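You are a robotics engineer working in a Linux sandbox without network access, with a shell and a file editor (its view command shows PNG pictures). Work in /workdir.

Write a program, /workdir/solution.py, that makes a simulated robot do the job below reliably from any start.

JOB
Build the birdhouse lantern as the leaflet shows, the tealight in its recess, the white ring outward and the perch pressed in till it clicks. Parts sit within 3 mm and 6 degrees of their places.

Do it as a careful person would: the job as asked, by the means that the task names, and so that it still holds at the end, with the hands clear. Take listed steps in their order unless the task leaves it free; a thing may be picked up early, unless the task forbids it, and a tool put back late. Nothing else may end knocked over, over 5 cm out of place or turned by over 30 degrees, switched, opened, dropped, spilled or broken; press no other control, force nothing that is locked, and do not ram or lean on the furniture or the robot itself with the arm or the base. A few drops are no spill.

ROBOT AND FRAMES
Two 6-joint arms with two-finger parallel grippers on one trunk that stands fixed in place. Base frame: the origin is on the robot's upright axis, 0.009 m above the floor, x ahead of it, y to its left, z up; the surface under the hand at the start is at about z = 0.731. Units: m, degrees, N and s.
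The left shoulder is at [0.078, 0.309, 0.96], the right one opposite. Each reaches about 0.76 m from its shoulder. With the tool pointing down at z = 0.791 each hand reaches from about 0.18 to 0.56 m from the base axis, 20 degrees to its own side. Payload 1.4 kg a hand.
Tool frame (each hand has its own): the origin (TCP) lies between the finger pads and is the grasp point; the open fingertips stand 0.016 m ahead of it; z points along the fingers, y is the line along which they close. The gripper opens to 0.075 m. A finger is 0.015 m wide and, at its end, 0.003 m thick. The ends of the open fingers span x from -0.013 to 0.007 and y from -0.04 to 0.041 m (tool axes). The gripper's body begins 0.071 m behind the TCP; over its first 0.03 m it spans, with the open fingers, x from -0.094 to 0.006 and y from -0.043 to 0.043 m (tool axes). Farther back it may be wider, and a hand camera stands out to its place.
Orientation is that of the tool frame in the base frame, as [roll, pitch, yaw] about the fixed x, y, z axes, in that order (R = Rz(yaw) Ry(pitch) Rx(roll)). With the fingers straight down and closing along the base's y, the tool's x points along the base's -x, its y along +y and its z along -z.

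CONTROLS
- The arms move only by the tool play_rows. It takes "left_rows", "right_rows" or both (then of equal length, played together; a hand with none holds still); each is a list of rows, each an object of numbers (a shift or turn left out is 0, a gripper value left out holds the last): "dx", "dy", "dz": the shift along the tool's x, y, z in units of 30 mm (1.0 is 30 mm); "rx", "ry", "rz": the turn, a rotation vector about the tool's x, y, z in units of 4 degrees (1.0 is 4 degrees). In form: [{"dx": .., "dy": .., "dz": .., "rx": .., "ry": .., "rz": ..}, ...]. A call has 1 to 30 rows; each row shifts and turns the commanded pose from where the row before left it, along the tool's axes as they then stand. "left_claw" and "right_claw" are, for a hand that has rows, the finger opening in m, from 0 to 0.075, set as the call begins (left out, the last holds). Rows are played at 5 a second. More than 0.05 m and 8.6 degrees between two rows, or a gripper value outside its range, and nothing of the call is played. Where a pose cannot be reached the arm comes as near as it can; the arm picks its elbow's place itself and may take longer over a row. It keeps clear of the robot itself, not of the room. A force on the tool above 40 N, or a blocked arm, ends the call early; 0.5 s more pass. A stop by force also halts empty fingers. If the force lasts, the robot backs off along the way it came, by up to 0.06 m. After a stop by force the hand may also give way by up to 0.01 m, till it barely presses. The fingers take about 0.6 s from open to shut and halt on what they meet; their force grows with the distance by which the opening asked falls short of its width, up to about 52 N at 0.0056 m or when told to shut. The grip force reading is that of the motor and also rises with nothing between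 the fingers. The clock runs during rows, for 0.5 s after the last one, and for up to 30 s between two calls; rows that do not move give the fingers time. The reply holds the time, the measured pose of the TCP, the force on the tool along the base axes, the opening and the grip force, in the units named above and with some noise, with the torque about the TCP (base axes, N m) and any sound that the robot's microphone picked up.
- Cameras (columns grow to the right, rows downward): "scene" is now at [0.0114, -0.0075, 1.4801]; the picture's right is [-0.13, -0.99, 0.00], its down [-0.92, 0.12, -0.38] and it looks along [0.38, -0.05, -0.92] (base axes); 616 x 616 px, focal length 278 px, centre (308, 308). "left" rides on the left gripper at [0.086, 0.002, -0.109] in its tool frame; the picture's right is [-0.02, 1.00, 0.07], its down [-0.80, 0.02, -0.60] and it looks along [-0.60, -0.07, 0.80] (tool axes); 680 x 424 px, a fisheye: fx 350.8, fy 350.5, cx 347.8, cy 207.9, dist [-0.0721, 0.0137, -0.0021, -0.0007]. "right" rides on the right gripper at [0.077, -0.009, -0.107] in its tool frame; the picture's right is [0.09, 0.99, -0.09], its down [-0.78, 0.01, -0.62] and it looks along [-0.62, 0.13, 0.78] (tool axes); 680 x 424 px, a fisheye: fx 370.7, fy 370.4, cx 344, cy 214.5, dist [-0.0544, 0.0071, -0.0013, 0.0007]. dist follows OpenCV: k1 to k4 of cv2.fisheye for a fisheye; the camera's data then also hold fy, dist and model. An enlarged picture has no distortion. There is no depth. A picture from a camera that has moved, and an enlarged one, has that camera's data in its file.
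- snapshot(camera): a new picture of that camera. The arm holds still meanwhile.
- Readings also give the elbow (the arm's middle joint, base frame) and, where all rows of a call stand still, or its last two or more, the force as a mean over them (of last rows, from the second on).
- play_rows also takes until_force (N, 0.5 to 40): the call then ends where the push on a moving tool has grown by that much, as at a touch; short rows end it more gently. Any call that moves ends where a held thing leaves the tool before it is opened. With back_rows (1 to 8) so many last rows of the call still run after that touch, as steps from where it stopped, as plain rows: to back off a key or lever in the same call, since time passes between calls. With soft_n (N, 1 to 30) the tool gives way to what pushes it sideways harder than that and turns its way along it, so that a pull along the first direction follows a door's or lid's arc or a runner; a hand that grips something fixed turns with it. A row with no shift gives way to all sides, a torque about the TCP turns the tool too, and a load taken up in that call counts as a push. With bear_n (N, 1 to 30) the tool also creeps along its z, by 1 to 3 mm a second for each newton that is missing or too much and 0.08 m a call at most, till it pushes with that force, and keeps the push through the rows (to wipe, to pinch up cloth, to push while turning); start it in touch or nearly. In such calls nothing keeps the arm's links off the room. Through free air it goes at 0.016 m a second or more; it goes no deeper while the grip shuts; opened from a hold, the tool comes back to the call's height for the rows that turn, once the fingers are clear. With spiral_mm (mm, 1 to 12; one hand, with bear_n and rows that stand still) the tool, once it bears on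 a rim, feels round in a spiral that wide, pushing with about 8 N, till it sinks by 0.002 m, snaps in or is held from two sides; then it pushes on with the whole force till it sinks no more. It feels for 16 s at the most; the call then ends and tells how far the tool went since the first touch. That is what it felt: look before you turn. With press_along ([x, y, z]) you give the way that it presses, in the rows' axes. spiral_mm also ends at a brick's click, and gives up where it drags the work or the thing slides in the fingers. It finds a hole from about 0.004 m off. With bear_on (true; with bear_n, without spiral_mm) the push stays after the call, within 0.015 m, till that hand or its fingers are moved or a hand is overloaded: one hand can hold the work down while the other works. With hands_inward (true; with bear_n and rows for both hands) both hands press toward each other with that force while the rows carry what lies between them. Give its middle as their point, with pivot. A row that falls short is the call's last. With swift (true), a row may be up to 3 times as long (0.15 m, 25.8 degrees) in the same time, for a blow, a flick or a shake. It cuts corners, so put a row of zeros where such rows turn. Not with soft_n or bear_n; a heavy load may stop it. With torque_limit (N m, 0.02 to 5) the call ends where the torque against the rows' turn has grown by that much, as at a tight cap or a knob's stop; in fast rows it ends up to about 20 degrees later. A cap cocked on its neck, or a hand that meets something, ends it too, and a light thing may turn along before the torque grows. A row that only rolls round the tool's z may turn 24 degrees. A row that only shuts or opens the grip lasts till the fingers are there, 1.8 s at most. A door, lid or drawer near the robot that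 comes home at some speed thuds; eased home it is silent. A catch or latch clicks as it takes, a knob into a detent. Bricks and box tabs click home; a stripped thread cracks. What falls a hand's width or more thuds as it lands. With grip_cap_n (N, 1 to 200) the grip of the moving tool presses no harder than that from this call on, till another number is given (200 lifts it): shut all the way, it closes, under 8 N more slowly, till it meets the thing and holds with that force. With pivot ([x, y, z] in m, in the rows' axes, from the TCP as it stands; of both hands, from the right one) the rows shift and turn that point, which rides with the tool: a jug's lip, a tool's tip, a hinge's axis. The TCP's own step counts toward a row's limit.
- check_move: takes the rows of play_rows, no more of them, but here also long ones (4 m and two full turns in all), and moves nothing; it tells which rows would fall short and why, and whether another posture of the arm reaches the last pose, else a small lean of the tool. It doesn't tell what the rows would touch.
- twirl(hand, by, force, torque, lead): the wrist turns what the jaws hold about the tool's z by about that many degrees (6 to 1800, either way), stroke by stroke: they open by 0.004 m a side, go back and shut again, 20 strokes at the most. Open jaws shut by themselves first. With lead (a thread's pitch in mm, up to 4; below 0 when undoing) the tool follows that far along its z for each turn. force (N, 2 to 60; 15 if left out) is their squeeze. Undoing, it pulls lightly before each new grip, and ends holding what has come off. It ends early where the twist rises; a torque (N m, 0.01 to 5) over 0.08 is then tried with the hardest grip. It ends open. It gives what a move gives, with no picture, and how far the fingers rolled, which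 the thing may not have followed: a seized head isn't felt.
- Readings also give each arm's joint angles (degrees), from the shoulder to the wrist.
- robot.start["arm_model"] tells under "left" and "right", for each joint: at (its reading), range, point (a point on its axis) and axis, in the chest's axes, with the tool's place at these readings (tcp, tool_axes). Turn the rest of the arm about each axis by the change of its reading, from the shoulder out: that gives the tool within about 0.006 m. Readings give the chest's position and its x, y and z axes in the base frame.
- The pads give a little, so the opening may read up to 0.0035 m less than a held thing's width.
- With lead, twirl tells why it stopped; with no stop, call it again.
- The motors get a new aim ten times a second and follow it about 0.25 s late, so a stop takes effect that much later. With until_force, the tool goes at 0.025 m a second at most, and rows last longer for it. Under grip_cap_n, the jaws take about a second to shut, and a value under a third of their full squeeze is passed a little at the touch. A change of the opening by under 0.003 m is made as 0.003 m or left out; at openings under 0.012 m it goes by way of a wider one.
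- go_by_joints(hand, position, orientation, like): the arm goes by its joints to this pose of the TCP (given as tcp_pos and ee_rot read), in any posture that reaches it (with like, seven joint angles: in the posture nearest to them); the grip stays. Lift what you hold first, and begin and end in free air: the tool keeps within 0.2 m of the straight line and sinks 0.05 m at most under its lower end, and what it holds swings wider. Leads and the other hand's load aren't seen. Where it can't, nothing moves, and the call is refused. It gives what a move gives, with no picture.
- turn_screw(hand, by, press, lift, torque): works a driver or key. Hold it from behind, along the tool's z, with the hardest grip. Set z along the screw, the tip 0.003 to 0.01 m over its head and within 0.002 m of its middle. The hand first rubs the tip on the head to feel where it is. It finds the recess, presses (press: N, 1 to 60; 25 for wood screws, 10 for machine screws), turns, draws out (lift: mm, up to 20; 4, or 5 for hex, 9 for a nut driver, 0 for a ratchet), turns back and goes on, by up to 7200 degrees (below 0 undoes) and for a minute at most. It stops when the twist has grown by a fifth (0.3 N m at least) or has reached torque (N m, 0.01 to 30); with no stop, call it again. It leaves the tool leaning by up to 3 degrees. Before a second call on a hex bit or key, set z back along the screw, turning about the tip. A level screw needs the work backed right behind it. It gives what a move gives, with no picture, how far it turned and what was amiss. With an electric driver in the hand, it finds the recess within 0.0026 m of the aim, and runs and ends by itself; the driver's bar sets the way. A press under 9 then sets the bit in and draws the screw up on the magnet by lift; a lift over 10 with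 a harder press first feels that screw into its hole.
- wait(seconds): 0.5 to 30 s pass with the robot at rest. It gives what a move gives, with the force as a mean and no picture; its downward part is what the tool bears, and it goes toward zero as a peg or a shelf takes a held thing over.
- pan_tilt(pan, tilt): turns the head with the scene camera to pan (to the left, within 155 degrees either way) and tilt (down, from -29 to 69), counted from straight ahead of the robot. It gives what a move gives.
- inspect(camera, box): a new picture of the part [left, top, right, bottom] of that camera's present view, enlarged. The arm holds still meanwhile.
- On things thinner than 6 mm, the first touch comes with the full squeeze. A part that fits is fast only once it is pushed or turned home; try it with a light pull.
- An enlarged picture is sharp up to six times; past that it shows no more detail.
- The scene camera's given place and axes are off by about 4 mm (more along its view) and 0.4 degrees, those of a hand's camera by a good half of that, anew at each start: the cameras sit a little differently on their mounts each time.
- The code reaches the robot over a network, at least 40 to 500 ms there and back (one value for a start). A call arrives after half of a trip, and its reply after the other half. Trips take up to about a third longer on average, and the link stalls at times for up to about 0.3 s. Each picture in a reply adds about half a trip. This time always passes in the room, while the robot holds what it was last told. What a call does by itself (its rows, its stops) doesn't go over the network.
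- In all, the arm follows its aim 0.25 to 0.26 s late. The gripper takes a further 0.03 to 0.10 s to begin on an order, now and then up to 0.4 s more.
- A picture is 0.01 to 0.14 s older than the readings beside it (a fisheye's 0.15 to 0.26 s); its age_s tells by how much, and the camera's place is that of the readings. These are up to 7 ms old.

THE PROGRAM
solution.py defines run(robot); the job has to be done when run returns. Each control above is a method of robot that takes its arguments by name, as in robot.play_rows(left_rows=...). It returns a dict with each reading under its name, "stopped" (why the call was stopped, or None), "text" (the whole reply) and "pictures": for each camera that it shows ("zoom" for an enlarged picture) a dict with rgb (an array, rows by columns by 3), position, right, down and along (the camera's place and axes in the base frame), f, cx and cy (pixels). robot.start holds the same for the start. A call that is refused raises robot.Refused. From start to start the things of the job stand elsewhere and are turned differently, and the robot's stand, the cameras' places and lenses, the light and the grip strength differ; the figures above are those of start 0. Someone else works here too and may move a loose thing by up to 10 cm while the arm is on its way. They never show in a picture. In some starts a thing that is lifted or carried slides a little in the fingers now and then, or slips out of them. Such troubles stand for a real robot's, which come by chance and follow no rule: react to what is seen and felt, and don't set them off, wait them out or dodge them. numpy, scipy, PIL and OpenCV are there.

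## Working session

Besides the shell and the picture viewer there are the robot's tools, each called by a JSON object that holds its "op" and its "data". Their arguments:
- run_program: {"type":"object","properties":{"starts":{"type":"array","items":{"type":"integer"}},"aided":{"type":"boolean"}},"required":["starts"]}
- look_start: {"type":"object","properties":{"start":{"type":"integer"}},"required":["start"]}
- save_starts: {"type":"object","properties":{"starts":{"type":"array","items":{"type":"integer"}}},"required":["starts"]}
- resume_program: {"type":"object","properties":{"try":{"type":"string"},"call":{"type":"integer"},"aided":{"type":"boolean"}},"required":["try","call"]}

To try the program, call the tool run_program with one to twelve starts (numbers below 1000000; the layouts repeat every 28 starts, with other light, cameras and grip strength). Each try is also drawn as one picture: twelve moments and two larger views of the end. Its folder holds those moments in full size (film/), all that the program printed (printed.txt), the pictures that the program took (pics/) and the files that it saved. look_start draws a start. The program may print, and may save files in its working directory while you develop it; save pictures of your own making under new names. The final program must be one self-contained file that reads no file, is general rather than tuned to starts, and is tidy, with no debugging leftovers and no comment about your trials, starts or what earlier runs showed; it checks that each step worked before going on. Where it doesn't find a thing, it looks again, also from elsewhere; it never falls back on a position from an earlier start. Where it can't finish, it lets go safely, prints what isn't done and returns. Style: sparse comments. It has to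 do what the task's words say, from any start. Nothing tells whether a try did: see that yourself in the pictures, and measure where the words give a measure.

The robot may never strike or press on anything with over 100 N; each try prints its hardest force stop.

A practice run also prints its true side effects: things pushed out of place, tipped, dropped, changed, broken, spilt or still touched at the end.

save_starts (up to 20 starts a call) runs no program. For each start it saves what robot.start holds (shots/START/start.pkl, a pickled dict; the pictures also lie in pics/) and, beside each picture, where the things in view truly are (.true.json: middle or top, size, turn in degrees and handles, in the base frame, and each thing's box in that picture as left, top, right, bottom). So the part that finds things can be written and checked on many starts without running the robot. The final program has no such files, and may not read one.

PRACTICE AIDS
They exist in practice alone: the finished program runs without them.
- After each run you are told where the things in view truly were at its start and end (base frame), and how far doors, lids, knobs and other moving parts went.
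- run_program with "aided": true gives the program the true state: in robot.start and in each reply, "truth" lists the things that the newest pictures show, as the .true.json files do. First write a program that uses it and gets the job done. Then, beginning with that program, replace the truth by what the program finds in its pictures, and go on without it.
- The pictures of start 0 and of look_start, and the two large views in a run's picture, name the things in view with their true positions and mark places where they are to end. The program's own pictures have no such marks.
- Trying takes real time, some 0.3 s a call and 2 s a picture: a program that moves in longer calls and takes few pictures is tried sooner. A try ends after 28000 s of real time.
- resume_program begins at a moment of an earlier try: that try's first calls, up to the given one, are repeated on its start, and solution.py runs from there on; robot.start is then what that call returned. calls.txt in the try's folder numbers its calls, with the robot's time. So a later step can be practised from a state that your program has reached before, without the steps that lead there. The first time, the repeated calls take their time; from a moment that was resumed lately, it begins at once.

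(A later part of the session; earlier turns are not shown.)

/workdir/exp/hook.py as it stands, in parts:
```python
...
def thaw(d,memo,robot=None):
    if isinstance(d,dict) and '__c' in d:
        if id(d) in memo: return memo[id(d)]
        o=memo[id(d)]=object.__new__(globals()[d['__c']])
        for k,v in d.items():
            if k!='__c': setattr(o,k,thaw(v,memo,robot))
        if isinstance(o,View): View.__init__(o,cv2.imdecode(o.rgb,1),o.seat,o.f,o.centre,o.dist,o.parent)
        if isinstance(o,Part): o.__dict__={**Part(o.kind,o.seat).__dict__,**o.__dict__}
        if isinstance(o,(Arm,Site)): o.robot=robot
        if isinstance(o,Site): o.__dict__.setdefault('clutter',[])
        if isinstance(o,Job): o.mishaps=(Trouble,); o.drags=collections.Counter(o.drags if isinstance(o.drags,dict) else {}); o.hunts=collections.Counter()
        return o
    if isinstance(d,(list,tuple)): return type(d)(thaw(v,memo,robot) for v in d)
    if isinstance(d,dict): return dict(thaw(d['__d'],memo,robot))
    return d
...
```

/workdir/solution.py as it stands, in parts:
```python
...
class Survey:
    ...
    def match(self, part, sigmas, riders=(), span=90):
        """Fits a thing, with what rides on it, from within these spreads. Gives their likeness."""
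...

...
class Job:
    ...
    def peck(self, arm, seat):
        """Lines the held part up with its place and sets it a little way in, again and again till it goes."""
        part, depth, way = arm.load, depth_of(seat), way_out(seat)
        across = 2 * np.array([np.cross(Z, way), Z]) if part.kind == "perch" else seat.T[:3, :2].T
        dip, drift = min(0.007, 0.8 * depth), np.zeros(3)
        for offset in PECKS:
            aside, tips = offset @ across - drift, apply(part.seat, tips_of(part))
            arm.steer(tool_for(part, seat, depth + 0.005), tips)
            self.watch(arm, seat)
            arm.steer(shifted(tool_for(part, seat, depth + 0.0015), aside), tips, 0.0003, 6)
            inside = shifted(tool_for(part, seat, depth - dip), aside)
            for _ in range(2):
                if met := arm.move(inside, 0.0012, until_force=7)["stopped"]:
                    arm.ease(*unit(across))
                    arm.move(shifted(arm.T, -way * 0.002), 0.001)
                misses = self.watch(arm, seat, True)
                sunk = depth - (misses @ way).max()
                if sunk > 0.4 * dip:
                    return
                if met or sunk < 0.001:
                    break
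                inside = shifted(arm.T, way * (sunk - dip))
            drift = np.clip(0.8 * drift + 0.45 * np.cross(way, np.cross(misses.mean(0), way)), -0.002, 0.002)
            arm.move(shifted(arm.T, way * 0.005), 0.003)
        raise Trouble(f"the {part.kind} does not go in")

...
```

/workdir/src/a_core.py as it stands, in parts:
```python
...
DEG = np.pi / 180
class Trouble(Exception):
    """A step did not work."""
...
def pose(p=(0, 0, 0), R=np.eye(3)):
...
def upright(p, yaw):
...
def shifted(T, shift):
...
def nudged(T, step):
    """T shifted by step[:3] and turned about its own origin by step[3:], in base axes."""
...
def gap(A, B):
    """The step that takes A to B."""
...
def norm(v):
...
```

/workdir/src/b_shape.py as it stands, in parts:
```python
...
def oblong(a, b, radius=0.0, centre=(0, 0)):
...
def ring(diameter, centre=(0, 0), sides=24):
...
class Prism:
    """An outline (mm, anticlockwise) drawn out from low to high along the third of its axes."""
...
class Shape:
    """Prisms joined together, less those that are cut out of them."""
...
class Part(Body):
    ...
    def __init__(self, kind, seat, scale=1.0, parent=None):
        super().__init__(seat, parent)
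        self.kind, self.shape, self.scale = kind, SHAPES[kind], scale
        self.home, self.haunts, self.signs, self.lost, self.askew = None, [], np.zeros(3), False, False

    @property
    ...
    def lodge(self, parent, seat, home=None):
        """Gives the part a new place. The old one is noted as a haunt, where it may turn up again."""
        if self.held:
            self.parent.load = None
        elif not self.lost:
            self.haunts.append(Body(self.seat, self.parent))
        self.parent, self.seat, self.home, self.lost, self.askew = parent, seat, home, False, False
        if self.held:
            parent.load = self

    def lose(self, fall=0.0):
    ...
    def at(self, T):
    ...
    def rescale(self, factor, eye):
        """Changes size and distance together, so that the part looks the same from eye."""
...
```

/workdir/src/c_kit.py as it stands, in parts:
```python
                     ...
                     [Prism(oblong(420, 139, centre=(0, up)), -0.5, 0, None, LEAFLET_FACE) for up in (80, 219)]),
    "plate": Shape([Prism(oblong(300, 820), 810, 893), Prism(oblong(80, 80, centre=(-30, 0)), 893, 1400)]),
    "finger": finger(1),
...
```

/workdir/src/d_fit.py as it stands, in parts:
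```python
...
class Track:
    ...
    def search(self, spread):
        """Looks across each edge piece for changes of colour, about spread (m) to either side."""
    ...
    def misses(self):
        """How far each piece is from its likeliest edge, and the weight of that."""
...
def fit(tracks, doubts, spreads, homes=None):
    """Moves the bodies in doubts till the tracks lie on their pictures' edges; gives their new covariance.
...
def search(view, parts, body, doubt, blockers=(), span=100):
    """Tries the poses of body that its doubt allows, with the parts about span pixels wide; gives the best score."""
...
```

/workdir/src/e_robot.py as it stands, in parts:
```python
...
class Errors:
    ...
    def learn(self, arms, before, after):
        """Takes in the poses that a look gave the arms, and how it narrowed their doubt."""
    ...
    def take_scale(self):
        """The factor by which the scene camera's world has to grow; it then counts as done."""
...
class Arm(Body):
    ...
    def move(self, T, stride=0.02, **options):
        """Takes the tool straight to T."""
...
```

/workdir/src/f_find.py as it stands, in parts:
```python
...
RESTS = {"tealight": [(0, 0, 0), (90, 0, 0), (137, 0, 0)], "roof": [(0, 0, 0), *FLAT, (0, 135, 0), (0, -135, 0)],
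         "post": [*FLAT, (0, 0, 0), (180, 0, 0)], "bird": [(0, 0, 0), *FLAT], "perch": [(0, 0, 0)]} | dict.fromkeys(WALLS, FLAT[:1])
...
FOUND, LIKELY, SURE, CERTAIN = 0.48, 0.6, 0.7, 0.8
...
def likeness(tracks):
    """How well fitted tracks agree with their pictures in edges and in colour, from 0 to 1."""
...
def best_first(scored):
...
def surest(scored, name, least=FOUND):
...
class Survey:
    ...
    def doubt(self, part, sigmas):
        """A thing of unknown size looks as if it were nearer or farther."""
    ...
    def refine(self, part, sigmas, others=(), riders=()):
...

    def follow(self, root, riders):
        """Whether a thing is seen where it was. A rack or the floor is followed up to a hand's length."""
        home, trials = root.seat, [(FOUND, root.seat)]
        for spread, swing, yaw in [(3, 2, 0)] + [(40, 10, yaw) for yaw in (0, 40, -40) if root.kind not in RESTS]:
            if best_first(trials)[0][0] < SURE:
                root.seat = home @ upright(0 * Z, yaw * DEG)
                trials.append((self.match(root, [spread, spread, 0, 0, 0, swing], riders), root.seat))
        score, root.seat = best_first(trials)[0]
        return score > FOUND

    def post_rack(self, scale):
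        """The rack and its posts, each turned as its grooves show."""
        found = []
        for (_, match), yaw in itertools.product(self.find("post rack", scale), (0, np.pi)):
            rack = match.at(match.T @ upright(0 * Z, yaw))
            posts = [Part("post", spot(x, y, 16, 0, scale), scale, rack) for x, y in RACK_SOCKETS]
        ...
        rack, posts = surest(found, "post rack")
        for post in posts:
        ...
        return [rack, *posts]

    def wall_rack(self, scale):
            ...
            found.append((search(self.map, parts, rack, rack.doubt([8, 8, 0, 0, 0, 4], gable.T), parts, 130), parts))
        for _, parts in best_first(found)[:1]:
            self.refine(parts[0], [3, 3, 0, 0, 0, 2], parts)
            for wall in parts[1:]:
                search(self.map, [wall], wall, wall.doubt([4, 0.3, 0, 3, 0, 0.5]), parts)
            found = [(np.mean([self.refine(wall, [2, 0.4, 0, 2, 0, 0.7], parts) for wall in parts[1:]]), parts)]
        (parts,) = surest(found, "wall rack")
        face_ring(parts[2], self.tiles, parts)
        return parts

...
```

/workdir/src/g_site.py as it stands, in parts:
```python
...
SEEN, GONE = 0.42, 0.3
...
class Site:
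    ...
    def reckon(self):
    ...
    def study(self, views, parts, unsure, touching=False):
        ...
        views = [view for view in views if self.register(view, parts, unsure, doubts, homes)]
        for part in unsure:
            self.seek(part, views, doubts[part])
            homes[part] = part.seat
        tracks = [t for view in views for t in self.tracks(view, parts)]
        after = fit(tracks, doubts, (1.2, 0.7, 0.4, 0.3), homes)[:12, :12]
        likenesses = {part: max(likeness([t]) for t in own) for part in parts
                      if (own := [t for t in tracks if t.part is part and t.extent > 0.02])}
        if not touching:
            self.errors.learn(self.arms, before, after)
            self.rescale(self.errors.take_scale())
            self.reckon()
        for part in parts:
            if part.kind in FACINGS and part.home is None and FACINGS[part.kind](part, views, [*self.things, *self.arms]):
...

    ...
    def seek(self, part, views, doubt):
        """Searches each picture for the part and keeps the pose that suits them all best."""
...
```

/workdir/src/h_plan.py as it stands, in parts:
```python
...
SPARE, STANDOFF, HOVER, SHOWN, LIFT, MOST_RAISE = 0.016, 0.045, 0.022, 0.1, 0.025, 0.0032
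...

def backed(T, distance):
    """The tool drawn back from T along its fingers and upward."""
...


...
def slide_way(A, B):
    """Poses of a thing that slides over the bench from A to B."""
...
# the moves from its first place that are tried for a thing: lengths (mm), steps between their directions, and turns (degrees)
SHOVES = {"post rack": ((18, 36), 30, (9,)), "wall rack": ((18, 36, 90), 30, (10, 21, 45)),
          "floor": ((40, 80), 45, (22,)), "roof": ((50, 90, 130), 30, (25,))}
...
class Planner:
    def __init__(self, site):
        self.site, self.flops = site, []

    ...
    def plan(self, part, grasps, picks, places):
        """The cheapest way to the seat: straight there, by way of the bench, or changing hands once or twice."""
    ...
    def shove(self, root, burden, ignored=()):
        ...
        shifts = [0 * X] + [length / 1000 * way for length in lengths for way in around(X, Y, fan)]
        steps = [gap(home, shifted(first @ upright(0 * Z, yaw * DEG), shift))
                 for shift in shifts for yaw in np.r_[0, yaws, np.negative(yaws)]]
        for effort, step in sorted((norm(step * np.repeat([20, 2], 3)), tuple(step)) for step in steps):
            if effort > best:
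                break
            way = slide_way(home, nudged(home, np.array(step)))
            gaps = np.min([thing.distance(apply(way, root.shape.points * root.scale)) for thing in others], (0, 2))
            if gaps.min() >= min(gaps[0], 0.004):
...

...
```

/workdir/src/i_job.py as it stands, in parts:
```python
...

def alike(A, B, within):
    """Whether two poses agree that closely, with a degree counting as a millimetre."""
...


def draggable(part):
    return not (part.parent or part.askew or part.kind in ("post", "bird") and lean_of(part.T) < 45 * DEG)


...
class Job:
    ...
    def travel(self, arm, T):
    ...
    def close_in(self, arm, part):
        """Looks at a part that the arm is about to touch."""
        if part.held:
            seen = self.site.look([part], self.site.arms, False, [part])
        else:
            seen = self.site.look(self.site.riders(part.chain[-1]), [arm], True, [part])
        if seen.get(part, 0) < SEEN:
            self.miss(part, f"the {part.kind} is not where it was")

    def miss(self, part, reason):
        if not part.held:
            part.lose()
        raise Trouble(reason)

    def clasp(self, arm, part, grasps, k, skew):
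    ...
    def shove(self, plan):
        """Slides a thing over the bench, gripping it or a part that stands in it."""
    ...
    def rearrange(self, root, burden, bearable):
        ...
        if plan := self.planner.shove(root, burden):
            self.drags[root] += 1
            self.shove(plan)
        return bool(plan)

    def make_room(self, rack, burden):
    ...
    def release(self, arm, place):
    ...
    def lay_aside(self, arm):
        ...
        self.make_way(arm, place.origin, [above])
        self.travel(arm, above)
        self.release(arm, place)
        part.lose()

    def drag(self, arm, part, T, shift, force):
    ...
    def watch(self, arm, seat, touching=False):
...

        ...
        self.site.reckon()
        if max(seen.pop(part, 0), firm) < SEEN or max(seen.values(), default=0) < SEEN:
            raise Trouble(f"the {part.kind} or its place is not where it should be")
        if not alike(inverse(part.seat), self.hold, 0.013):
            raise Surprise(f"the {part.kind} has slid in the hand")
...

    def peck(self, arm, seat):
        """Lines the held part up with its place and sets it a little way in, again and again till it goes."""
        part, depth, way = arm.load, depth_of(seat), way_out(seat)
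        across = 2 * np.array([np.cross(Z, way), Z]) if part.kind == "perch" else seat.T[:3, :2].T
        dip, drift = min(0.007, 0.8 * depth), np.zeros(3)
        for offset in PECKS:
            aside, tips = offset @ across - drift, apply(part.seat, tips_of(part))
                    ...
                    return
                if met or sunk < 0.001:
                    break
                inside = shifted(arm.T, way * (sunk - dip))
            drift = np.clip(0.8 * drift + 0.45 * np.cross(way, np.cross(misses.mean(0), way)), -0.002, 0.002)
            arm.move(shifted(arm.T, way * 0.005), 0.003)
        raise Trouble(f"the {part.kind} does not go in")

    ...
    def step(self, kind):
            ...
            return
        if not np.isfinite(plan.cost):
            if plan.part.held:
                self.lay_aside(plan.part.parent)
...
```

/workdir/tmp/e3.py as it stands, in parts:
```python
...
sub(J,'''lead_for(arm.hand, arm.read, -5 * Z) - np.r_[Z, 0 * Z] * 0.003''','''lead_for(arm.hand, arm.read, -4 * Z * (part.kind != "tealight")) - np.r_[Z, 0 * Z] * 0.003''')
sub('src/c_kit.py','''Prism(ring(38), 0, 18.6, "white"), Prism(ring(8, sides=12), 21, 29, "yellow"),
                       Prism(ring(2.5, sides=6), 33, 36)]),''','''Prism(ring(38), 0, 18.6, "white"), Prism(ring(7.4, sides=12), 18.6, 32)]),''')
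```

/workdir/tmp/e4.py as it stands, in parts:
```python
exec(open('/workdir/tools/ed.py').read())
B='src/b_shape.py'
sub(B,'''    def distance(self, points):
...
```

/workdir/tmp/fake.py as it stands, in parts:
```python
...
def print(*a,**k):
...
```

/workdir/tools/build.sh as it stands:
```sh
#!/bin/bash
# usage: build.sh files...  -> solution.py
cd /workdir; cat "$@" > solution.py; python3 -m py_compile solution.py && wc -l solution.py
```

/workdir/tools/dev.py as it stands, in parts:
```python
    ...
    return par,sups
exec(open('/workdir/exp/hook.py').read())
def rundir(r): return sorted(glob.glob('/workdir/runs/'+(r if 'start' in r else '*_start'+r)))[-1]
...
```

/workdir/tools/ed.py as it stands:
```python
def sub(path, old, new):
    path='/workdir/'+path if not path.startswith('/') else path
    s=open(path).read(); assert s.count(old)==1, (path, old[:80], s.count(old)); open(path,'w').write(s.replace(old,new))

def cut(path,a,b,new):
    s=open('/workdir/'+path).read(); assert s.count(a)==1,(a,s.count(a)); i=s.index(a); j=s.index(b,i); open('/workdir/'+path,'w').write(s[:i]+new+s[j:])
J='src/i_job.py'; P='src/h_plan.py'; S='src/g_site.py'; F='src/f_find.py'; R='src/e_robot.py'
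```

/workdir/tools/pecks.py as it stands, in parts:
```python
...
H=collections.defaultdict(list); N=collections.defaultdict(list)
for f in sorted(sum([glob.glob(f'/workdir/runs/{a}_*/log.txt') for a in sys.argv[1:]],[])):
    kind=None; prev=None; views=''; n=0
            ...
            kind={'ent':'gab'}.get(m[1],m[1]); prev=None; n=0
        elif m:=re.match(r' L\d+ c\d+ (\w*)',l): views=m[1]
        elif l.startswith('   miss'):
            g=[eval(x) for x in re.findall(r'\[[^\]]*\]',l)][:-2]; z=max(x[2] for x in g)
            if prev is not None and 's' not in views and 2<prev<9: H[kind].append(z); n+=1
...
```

View /workdir/tmp/a.png

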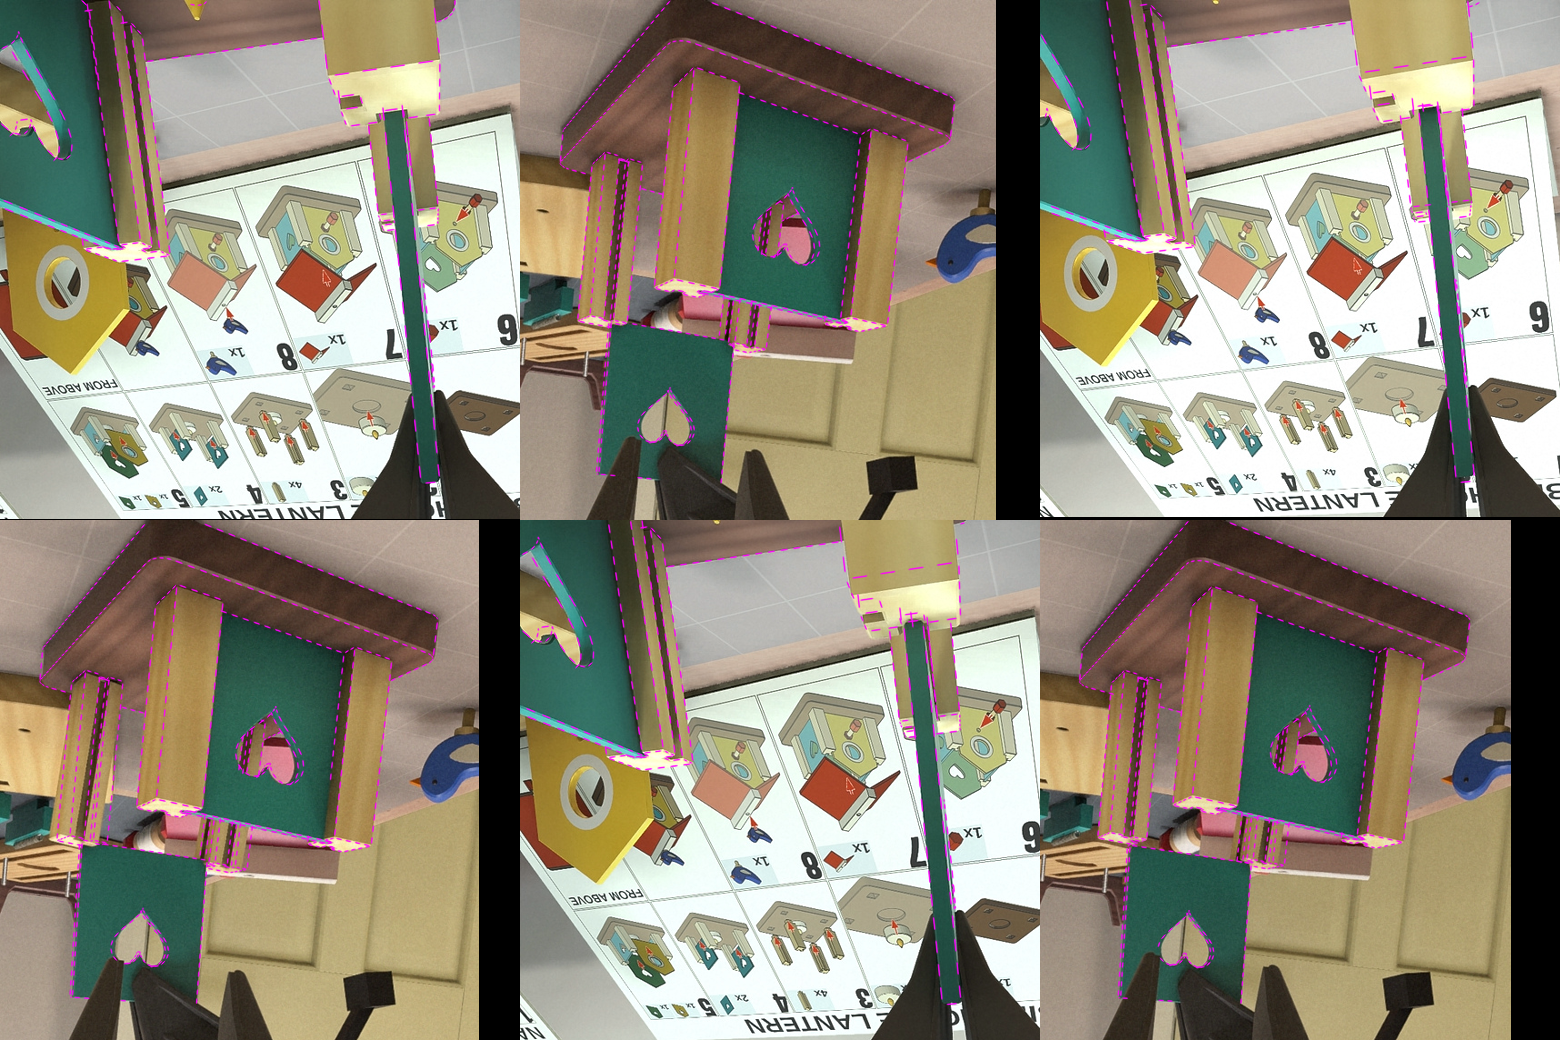

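```bash
cd /workdir && cat > tools/pecks2.py <<'E'
import sys,re,glob,collections,numpy as np
np.set_printoptions(precision=1,suppress=True,linewidth=200)
D=collections.defaultdict(list); seqs=[]
for f in sorted(sum([glob.glob(f'/workdir/runs/{a}_*/log.txt') for a in sys.argv[1:]],[])):
    if 'drift = np.clip' not in open(f.replace('log.txt','solution.py')).read(): continue
    kind=None
    for l in open(f):
        if m:=re.match(r'PLAN c\d+ t\d+ cpu\d+ (...).* pitch \S+ (\S+)',l):
            kind={'ent':'wal','gab':'wal','low':'wal'}.get(m[1],m[1]); seq=[]; done=False; seqs.append((f.split('/')[-2],m[1],int(m[2]),seq,kind))
        elif m:=re.match(r' L\d+ c\d+ (\w*)',l): views=m[1]
        elif l.startswith('   miss') and kind and not done:
            g=np.array([eval(x) for x in re.findall(r'\[[^\]]*\]',l)][:-2])
            if 's' in views: new=True
            else:
                if new: seq.append([])
                new=False; seq[-1].append(g); done=g[:,2].max()<-2.8*(.65 if kind=='tea' else .8 if kind=='per' else 1)
for name,k,pitch,seq,kind in seqs:
    d=np.zeros(2)
    for i,p in enumerate(seq):
        ok=i==len(seq)-1 and p[-1][:,2].max()<-1.8
        D[kind].append((i,abs(d[0]),abs(d[1]),ok)); d=np.clip(.8*d+.45*p[-1].mean(0)[:2],-2,2)
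    if len(seq)>4: print(name,k,pitch,' '.join('/'.join('%.0f,%.0f,%.0f'%(*g.mean(0)[:2],g[:,2].min()) for g in p) for p in seq).replace('-0','0'))
for k,v in D.items():
    v=np.array(v); print(k,'by index',['%d/%d'%(v[v[:,0]==i,3].sum(),(v[:,0]==i).sum()) for i in range(12) if (v[:,0]==i).any()])
    w=v[v[:,0]>0]; m=w[:,1:3].max(1); print('    by drift',['%d/%d'%(w[b,3].sum(),b.sum()) for a,c in ((0,.4),(.4,.8),(.8,1.2),(1.2,1.6),(1.6,3)) for b in [(m>=a)&(m<c)]])
E
python3 tools/pecks2.py '0[3-6]?'
```

```text
038_start22 tea 40 0,0,-1 1,-1,-1 0,0,-1 1,-1,0 2,0,1 -1,-1,0 4,0,0 -1,0,0 0,0,0 1,-2,0 0,0,0 0,-2,0
039_start13 pos 0 -2,-2,0 1,2,1 -1,-1,0 2,0,1 0,0,1 -1,-1,-4
039_start5 per 0 2,-3,5 0,-2,4 1,0,3 1,-1,4 1,-2,4 0,-1,4 1,-1,4 -2,0,4 2,0,-3
039_start7 pos 10 2,1,1 1,1,1 -1,-1,1 -1,1,1 0,0,-4
039_start7 low 40 1,0,-2 0,0,-2 1,0,-2 1,0,-1 0,0,-4
039_start7 per 10 1,-4,-1 0,0,0 -2,0,0 -2,-2,0 -1,0,-4
040_start10 pos 10 0,0,-2 -2,1,0 0,0,0 1,0,0 0,0,-2 0,0,-5
040_start10 ent 60 -2,1,-2 2,0,2 0,0,-2 0,0,-3 0,0,-5
040_start11 pos 40 0,-1,1 2,1,2 0,-1,1 0,1,1 0,0,1 -1,0,-5
040_start11 pos 50 -1,0,1 1,-1,2 -2,0,1 0,1,0 -1,0,-4
040_start6 low 40 -1,0,-3 -2,0,-3 -5,1,-1 -5,2,-1 -4,2,1 -8,1,-2 2,1,1 -1,1,-3 -6,1,1 -5,1,-1 -3,1,-1 -6,1,1
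040_start6 low 39 -3,0,-3 0,1,-3 -5,1,-1 -1,0,-1 -5,0,-1 -4,2,-1 -4,1,-1 -6,1,1 -3,-1,-1 -3,1,-1 -3,1,1 -1,0,1
040_start9 tea 0 1,0,-1 -2,1,0 0,0,-2 1,1,0 0,0,-2 0,0,-4
040_start9 pos 40 0,0,0 0,0,0 0,1,0 0,1,0 1,0,0 -1,0,-2 2,-1,1 -1,0,-6
040_start9 bir -20 0,0,-2 0,0,0 1,0,0 1,0,1 -1,0,-4
041_start18 ent 50 2,-2,0 3,2,0 1,-1,1 0,-2,0 3,2,0 5,1,0 5,-1,0 0,0,-2/1,0,-3 4,2,1 1,2,1 2,2,0 1,-2,1
041_start18 ent 49 1,0,-3 1,1,-2/2,0,-3 1,0,-3 0,1,-2/2,1,-3 7,2,1 -2,0,-6
041_start18 gab 50 9,-2,-1 3,-1,-1 3,1,-1 3,0,-1 4,0,-1 2,-1,-1 3,2,0 -3,0,-2 -2,-1,-5
042_start25 pos 50 -1,0,1 0,0,-1 0,0,-1 0,0,-2 0,-1,-4
042_start4 pos 10 -1,-1,0 2,1,1 -1,1,0 0,0,0 0,0,-4
047_start35 tea 30 3,0,6 6,0,6 6,0,6 3,0,6 8,1,6 4,0,6 1,0,6 2,0,6 3,2,6 5,1,6 2,-1,6 3,-1,6
047_start36 pos 60 2,-1,-2 -3,2,3 2,0,2 0,-3,3 -1,2,1 3,-1,0 -3,0,2 -1,0,-3/0,0,-8
047_start39 pos 60 -2,-2,1 0,-1,-3 -1,-1,0 -1,2,1 -2,3,1 0,-1,0 0,-1,1 0,-2,0 0,0,-1 0,0,-3
047_start40 low 30 -4,1,-3 -4,-1,0 -6,-1,0 0,-1,0 2,1,-6
047_start42 pos 30 0,0,0 -1,0,0 -1,0,0 0,0,0 0,4,1 0,0,-5
059_start63 bir 50 1,-1,1 -2,0,1 0,0,0 0,4,1 0,0,-7
059_start78 ent 70 0,0,-2/2,-1,-3 3,-3,1 2,-1,1 4,0,1 1,1,1 4,-1,-1 2,-1,1 2,1,1 0,-1,-2 5,2,0 4,1,0 -1,0,-5
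060_start58 pos 40 0,0,2 0,1,-1 1,1,0 0,-1,1 0,1,-7
060_start62 low 60 -1,-1,-3/-4,-2,-3 -1,4,1 -4,-2,1 -3,-1,1 0,0,1 -4,-2,1 -1,-1,1 -2,-1,1 -1,-1,1 -4,2,1 -1,-1,1 -1,-3,1
060_start62 low 59 -1,-1,-2/-5,-2,-2 -2,-1,1 -1,0,1 -1,-2,1 -4,-1,1 -3,-3,1 -2,-1,1 -2,-1,1 -4,-2,1 -3,-1,1 -2,0,1 -1,-2,1
060_start62 low 59 -1,-1,-2/-5,0,-2 -3,-1,1 -2,-2,1 -3,-2,1 -1,-1,1 -1,-1,1 0,1,1 1,-1,-7
060_start66 ent 50 0,1,-2 3,0,-2 2,0,-2 6,-1,1 7,1,-2 0,0,-1 0,0,-2 2,-2,1 5,1,-1 -1,2,1 0,0,-2 0,1,-1
060_start66 ent 52 5,-3,0 4,-1,1 3,-1,1 -1,1,-2 7,0,-1 -1,0,-3
060_start82 pos 10 2,1,1 -2,-2,1 -2,0,1 1,1,0 0,0,-2 0,0,-4
060_start82 per 0 -1,-1,0 -1,0,-1/2,1,-2 -4,2,0 3,0,-1/2,0,0 0,0,-6
tea by index ['29/48', '7/18', '5/11', '2/5', '0/3', '1/3', '0/2', '0/2', '0/2', '0/2', '0/2', '0/2']
    by drift ['5/11', '8/17', '2/6', '0/5', '0/13']
pos by index ['98/163', '30/65', '16/35', '6/19', '5/13', '5/8', '0/3', '2/3', '0/1', '1/1']
    by drift ['32/64', '16/40', '11/30', '3/9', '3/5']
wal by index ['113/155', '13/42', '10/29', '5/19', '3/14', '2/11', '0/9', '1/9', '1/8', '0/7', '0/7', '1/7']
    by drift ['5/9', '11/20', '4/16', '4/9', '12/108']
per by index ['26/37', '6/10', '1/4', '0/3', '2/3', '0/1', '0/1', '0/1', '1/1']
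    by drift ['2/4', '1/2', '3/4', '2/5', '2/9']
roo by index ['31/32', '1/1']
    by drift ['0/0', '1/1', '0/0', '0/0', '0/0']
bir by index ['19/29', '5/10', '2/5', '1/3', '2/2']
    by drift ['4/8', '3/7', '2/4', '0/0', '1/1']
```

```bash
cd /workdir && python3 - <<'E'
exec(open('tools/ed.py').read())
sub('src/c_kit.py','''    "plate": Shape([Prism(oblong(300, 820), 810, 893), Prism(oblong(80, 80, centre=(-30, 0)), 893, 1400)]),''',
'''    "plate": Shape([Prism(oblong(320, 874), 790, 861), Prism(oblong(80, 80, centre=(-30, 0)), 861, 1400),
                    *(Prism(ring(90, (60, y), 8), 861, 920) for y in (300, -300))]),''')
# in-hand recovery
sub('src/b_shape.py','''        self.home, self.haunts, self.signs, self.lost, self.askew = None, [], np.zeros(3), False, False
''','''        self.home, self.lodged, self.haunts, self.signs = None, seat, [], np.zeros(3)
        self.lost = self.askew = False
''')
sub('src/b_shape.py','''        self.parent, self.seat, self.home, self.lost, self.askew = parent, seat, home, False, False
''','''        self.parent, self.seat, self.lodged, self.home = parent, seat, seat, home
        self.lost = self.askew = False
''')
sub(S,'''        if part.held:
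            starts += [(12''','''        if part.held:
            starts.append((2, 0.03, part.lodged))
            starts += [(12''')
sub(S,'''        for part in unsure:
            self.seek(part, views, doubts[part])
            homes[part] = part.seat
        tracks = [t for view in views for t in self.tracks(view, parts)]
        after = fit(tracks, doubts, (1.2, 0.7, 0.4, 0.3), homes)[:12, :12]
''','''        for part in unsure:
            self.seek(part, views, doubts[part])
        tracks = [t for view in views for t in self.tracks(view, parts)]
        after = fit(tracks, doubts, (1.2, 0.7, 0.4, 0.3), homes | {part: part.seat for part in unsure})[:12, :12]
''')
sub(S,'''        if not touching:
            self.errors.learn(self.arms, before, after)
            self.rescale(self.errors.take_scale())
            self.reckon()
''','''        missed = [part for part in unsure if likenesses.get(part, 1) < SEEN]
        for part in missed:
            part.seat = homes[part]
        if not touching:
            if not missed or max(likenesses.values()) > SURE:
                self.errors.learn(self.arms, before, after)
                self.rescale(self.errors.take_scale())
            self.reckon()
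''')
sub(J,'''        self.travel(arm, above)
        self.release(arm, place)
        part.lose()
''','''        self.travel(arm, shifted(above, Z * 0.02))
        if arm.move(shifted(above, Z * (0.006 - HOVER)), 0.004, until_force=12)["stopped"]:
            place = part.at(shifted(part.T, Z * 0.002))
        self.release(arm, place)
        part.lose()
''')
sub(J,'''        if not part.held:
            part.lose()
        raise Trouble(reason)
''','''        if part.held:
            self.hunts[part] += 1
        else:
            part.lose()
        raise Trouble(reason)
''')
sub(J,'''        if not np.isfinite(plan.cost):
            if plan.part.held:''','''        if not np.isfinite(plan.cost) or plan.part.held and self.hunts[plan.part] > 2:
            if plan.part.held:''')
sub(J,'''        if max(seen.pop(part, 0), firm) < SEEN or max(seen.values(), default=0) < SEEN:
            raise Trouble(f"the {part.kind} or its place is not where it should be")
''','''        if max(seen.pop(part, 0), firm) < SEEN:
            self.miss(part, f"the {part.kind} is not to be seen in the hand")
        if max(seen.values(), default=0) < SEEN:
            raise Trouble("the house is not where it was")
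''')
# drift
sub(J,'''        """Lines the held part up with its place and sets it a little way in, again and again till it goes."""
''','''        """Lines the held part up with its place and sets it a little way in, again and again till it goes.

        Small misses correct the aim. Large ones come from sliding off after the touch, so they hardly count.
        """
''')
sub(J,'''                if met or sunk < 0.001:
                    break
''','''                slip = np.cross(way, np.cross(misses.mean(0), way))
                drift = 0.8 * drift + 0.5 * slip * np.exp(-(norm(slip) / 0.0022) ** 2)
                if met or sunk < 0.001:
                    break
''')
sub(J,'''            drift = np.clip(0.8 * drift + 0.45 * np.cross(way, np.cross(misses.mean(0), way)), -0.002, 0.002)
''','')
# wall rack
cut(F,'    def follow(self','    def post_rack','''    def stand_walls(self, rack, walls):
        """Fits a rack and then its walls, which slide and lean in their slots. Gives their likeness."""
        parts = [rack, *walls]
        self.refine(rack, [3, 3, 0, 0, 0, 2], parts)
        for wall in walls:
            wall.seat = pose(wall.seat[:3, 3], np.round(wall.seat[:3, :3]))
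            search(self.map, [wall], wall, wall.doubt([4, 0.3, 0, 3, 0, 0.5]), parts)
        return np.mean([self.refine(wall, [2, 0.4, 0, 2, 0, 0.7], parts) for wall in walls])

    def follow(self, root, riders):
        """Whether a thing is seen where it was. A rack or the floor is followed up to a hand's length."""
        homes = {part: part.seat for part in (root, *riders)}
        trials = [(FOUND, homes)]
        for spread, swing, yaw in [(3, 2, 0)] + [(40, 10, yaw) for yaw in (0, 40, -40) if root.kind not in RESTS]:
            if best_first(trials)[0][0] < SURE:
                root.seat = homes[root] @ upright(0 * Z, yaw * DEG)
                score = self.match(root, [spread, spread, 0, 0, 0, swing], riders)
                if root.kind == "wall rack" and riders:
                    self.stand_walls(root, riders)
                    score = self.refine(root, [1, 1, 0, 0, 0, 1], (), riders)
                trials.append((score, {part: part.seat for part in homes}))
                for part in homes:
                    part.seat = best_first(trials)[0][1][part]
        return best_first(trials)[0][0] > FOUND

''')
sub(F,'''        for _, parts in best_first(found)[:1]:
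            self.refine(parts[0], [3, 3, 0, 0, 0, 2], parts)
            for wall in parts[1:]:
                search(self.map, [wall], wall, wall.doubt([4, 0.3, 0, 3, 0, 0.5]), parts)
            found = [(np.mean([self.refine(wall, [2, 0.4, 0, 2, 0, 0.7], parts) for wall in parts[1:]]), parts)]
        (parts,) = surest(found, "wall rack")
''','''        (parts,) = surest([(self.stand_walls(parts[0], parts[1:]), parts) for _, parts in best_first(found)[:1]], "wall rack")
''')
# shoves
sub(P,'''        for effort, step in sorted((norm(step * np.repeat([20, 2], 3)), tuple(step)) for step in steps):
            if effort > best:
                break
            way = slide_way(home, nudged(home, np.array(step)))
''','''        efforts = [norm(gap(home, T) * np.repeat([20, 2], 3)) + 4 * sum(alike(T, old, 0.004) for old in self.goals) ** 2
                   for T in goals]
        for effort, goal in sorted(zip(efforts, goals), key=lambda entry: entry[0]):
            if effort > best:
                break
            way = slide_way(home, goal)
''')
sub(P,'''        steps = [gap(home, shifted(first @ upright(0 * Z, yaw * DEG), shift))
                 for shift in shifts for yaw in np.r_[0, yaws, np.negative(yaws)]]
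''','''        goals = [shifted(first @ upright(0 * Z, yaw * DEG), shift)
                 for shift in shifts for yaw in np.r_[0, yaws, np.negative(yaws)]]
''')
sub(P,"self.site, self.flops = site, []","self.site, self.flops, self.goals = site, [], []")
sub(P,'''{"post rack": ((18, 36), 30, (9,)), "wall rack": ((18, 36, 90), 30, (10, 21, 45)),''','''{"post rack": ((20, 40), 30, (9,)), "wall rack": ((20, 40, 90), 30, (10, 21, 45)),''')
sub(J,'''            self.drags[root] += 1
            self.shove(plan)
''','''            self.drags[root] += 1
            self.planner.goals.append(plan.seat.T)
            self.shove(plan)
''')
s=open(J).read(); a=s.index('def alike'); b=s.index('def draggable'); f=s[a:b]; open(J,'w').write(s[:a]+s[b:])
sub(P,'def backed(T',f+'def backed(T')
sub('exp/hook.py',"        if isinstance(o,Site): o.__dict__","        if isinstance(o,Planner): o.__dict__.setdefault('goals',[])\n        if isinstance(o,Site): o.__dict__")
E
cat tmp/fake.py tmp/see.py tools/brief.sh
```

```text
"kinematic stand-in: fake.py [starts] [from=kind]"
exec(open('/workdir/tools/dev.py').read())
OUT=[]; W={'w':0}
class Fake:
    Refused=ZeroDivisionError
    def __init__(s,n):
        s.start=pickle.load(open(f'/workdir/shots/{n}/start.pkl','rb')); s.T={h:tool_of(s.start,h) for h in HANDS}; s.o={h:.075 for h in HANDS}; s.t=0
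    def play_rows(s,**k):
        r={'stopped':None,'text':'heard: snap'}
        for h in HANDS:
            for row in k.get(h+'_rows',()):
                v=np.array(list(row.values())); assert norm(v[:3])*.03<=.05 and norm(v[3:])*4<=8.6,v
                s.T[h]=s.T[h]@pose(v[:3]*.03,turn(v[3:]*4*DEG)); s.t+=.2
                if joint_room(h,s.T[h])<-2*DEG and OUT[-1:]!=['LIMIT']: OUT.append('LIMIT')
            if h+'_claw' in k: s.o[h]=k[h+'_claw'] or (W['w'] or (s.o[h] if W['job'].site.arms[HANDS.index(h)].load else 0))
            r|={h+'_tcp_pos':s.T[h][:3,3],h+'_ee_rot':Rotation.from_matrix(s.T[h][:3,:3]).as_euler('xyz',degrees=True),h+'_grip_width':s.o[h],h+'_wrist_force':[0,0,0],h+'_wrist_torque':[0,0,0]}
        return r
def make_job(s):
    job=W['job']=Job(Fake(s)); P,sc,z0=truth_parts(s); site=job.site; site.parts=list(P.values()); site.scale=sc; site.level=z0; job.floor=P['floor']
    for k,p in P.items():
        if p.kind=='post': p.ride(P['post rack'])
        if p.kind in WALLS: p.ride(P['wall rack'])
    f=f'/workdir/tmp/leaf{s}.pkl'
    if not os.path.exists(f): pickle.dump([(l.seat,l.scale) for l in find_leaflets(site.head,z0)],open(f,'wb'))
    site.leaflets=[Part('leaflet',*a) for a in pickle.load(open(f,'rb'))]
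    if os.path.exists(f:=f'/workdir/tmp/clut{s}.pkl'): site.clutter=[object.__new__(Clutter)]; site.clutter[0].__dict__=pickle.load(open(f,'rb'))
    site.first_places={p:p.at(p.T) for p in site.parts if not p.parent}
    return job
def text(p):
    G=p.grasps.T[p.holds]; pit=lambda T:round(np.degrees(np.arctan2(-T[2,0],-T[2,2])))
    return '%s:%s%s%.1f(%d,%d%s%s)'%(p.part.kind[:2],p.arm.hand[0],'>'*len(p.meetings)+'_'*(not p.seat.parent),p.cost,pit(p.part.T@G[0]),pit(p.seat.T@G[-1]),(' sk%d/%d'%tuple(np.round(p.skew/DEG)) if p.skew.any() else '')+' EDGE'*int(p.part.kind in WALLS and p.grasps.widths[p.holds].max()>.01),' sl%d'%(p.slide*1000) if p.slide else '')
Site.look=lambda s,parts,*a,**k:{p:1.0 for p in parts}
def pre(s,arm,part,grasps,k,*a): W['w']=grasps.widths[k]
wrap_method(Job,'clasp',pre,lambda *a:W.update(w=0))
wrap_method(Job,'fetch',lambda s,p:OUT.append(text(p) if p.cost>1.5 or 'all' in sys.argv else p.part.kind[0]))
Site.recheck=lambda *a:None
wrap_method(Job,'drag',lambda s,arm,root,T,shift,f:OUT.append('DRAG(%s %d %d dip%.0f tilt%.0f head%.0f at %s)'%(root.kind[:3],*(shift[:2]*1000),np.arcsin(-T[2,2])/DEG,np.arcsin(T[2,1])/DEG,np.arctan2(T[1,2],T[0,2])/DEG,((apply(T,Z*FINGERTIP)-root.middle)*1000).round())))
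wrap_method(Job,'shove',lambda s,p:OUT.append('SHOVE(%s by %s %s%.1f: %.0f %.0f %.0f)'%(p.seat.kind[:4],p.part.kind[:3],p.arm.hand[0],p.cost,*((g:=gap(s.site.first_places[p.part.chain[-1]].T,p.seat.T))[:2]*1000),g[5]/DEG)))
SAFE=[]
wrap_method(Planner,'safety',None,lambda s,r,*a:SAFE.append(r))
wrap_method(Planner,'route',lambda *a:SAFE.clear(),lambda s,r,c,arm,T:max(SAFE)<0 and OUT.append('tight%s%.0f'%(arm.hand[0],max(SAFE)*1000)))
_print=print
def print(*a,**k):
    if not str(a[0]).startswith('   press'): _print(*a,**k)
def teleport(job,kind):
    if kind=='entrance wall' and not job.front: job.front=min((1,-1),key=job.rehearse)
    part=([p for p in job.loose(kind) if isinstance(p.parent,Arm)] or job.loose(kind))[0]; seat=job.free_seats(kind)[0][0]
    part.parent,part.seat,part.home=seat.parent,seat.seat,seat.seat
    for a in job.site.arms: a.load=None
def reset(job):
    for a in job.site.arms:
        a.aim=job.site.robot.T[a.hand]=tool_at(a.hand, np.array([82 * SIDE[a.hand], -20, 18, -20, 0, 0]) * DEG); a.note(job.site.robot.play_rows())
if __name__=='__main__':
  only=[a for a in sys.argv[1:] if not a.isdigit() and a!='all']
  for s in [int(a) for a in sys.argv[1:] if a.isdigit()] or range(28):
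    job=make_job(s); OUT.clear(); t=time.time(); reset(job)
    while job.undone() and len(OUT)<40:
        kind=job.undone()[0]
        if only and kind[:3] not in only: teleport(job,kind); continue
        try: job.step(kind)
        except Trouble as e:
            OUT.append('<<%s>>'%str(e).upper()); teleport(job,kind); reset(job); job.planner.flops.clear()
    print(s,*OUT,*['ASTRAY' for r in job.site.parts if 'rack' in r.kind and job.planner.burden(r,0,0)],'%.0fs'%(time.time()-t),flush=True)
"see.py run call x y : scene map crop at the review after that call"
exec(open('/workdir/tools/dev.py').read())
def replay(run,call):
    d=rundir(run); job=thaw(pickle.load(open(d+'/job%03d.pkl'%call,'rb')),{})[0]; s=job.site
    pics=[p for p in sorted(glob.glob(d+'/pics/*.png')) if int(os.path.basename(p).split('_')[0])>call]
    k=next(i for i,p in enumerate(pics) if p.endswith('scene.png')); it=iter(pics[k:k+7])
    class R:
        def snapshot(s,**k): return {'pictures':{'scene':loadpic(next(it))}}
        def inspect(s,**k): return {'pictures':{'zoom':loadpic(next(it))}}
    s.robot=R(); s.first_survey=load_survey(run)[0]
    for a in s.arms: a.seat=tool_at(a.hand, np.array([82 * SIDE[a.hand], -20, 18, -20, 0, 0]) * DEG)
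    return job,s.recheck()
if __name__=='__main__':
    ims=[]
    for run,call in (('042_start17',81),('042_start4',67),('042_start5',35)):
        job,sc=replay(run,call); s=job.site
        ims.append(overlay(sc.map,[],crop=[job.floor,*s.all_of('post rack')],size=520))
    mont(ims,'tmp/a.png',3)
sed -E 's/ [tplegrb]( [tplegrb])* / /g; s/ sl[12]\)/)/g; s/ [a-z]{2}:[lr]>*[12]\.[0-9]\([^)]*\)//g'
```

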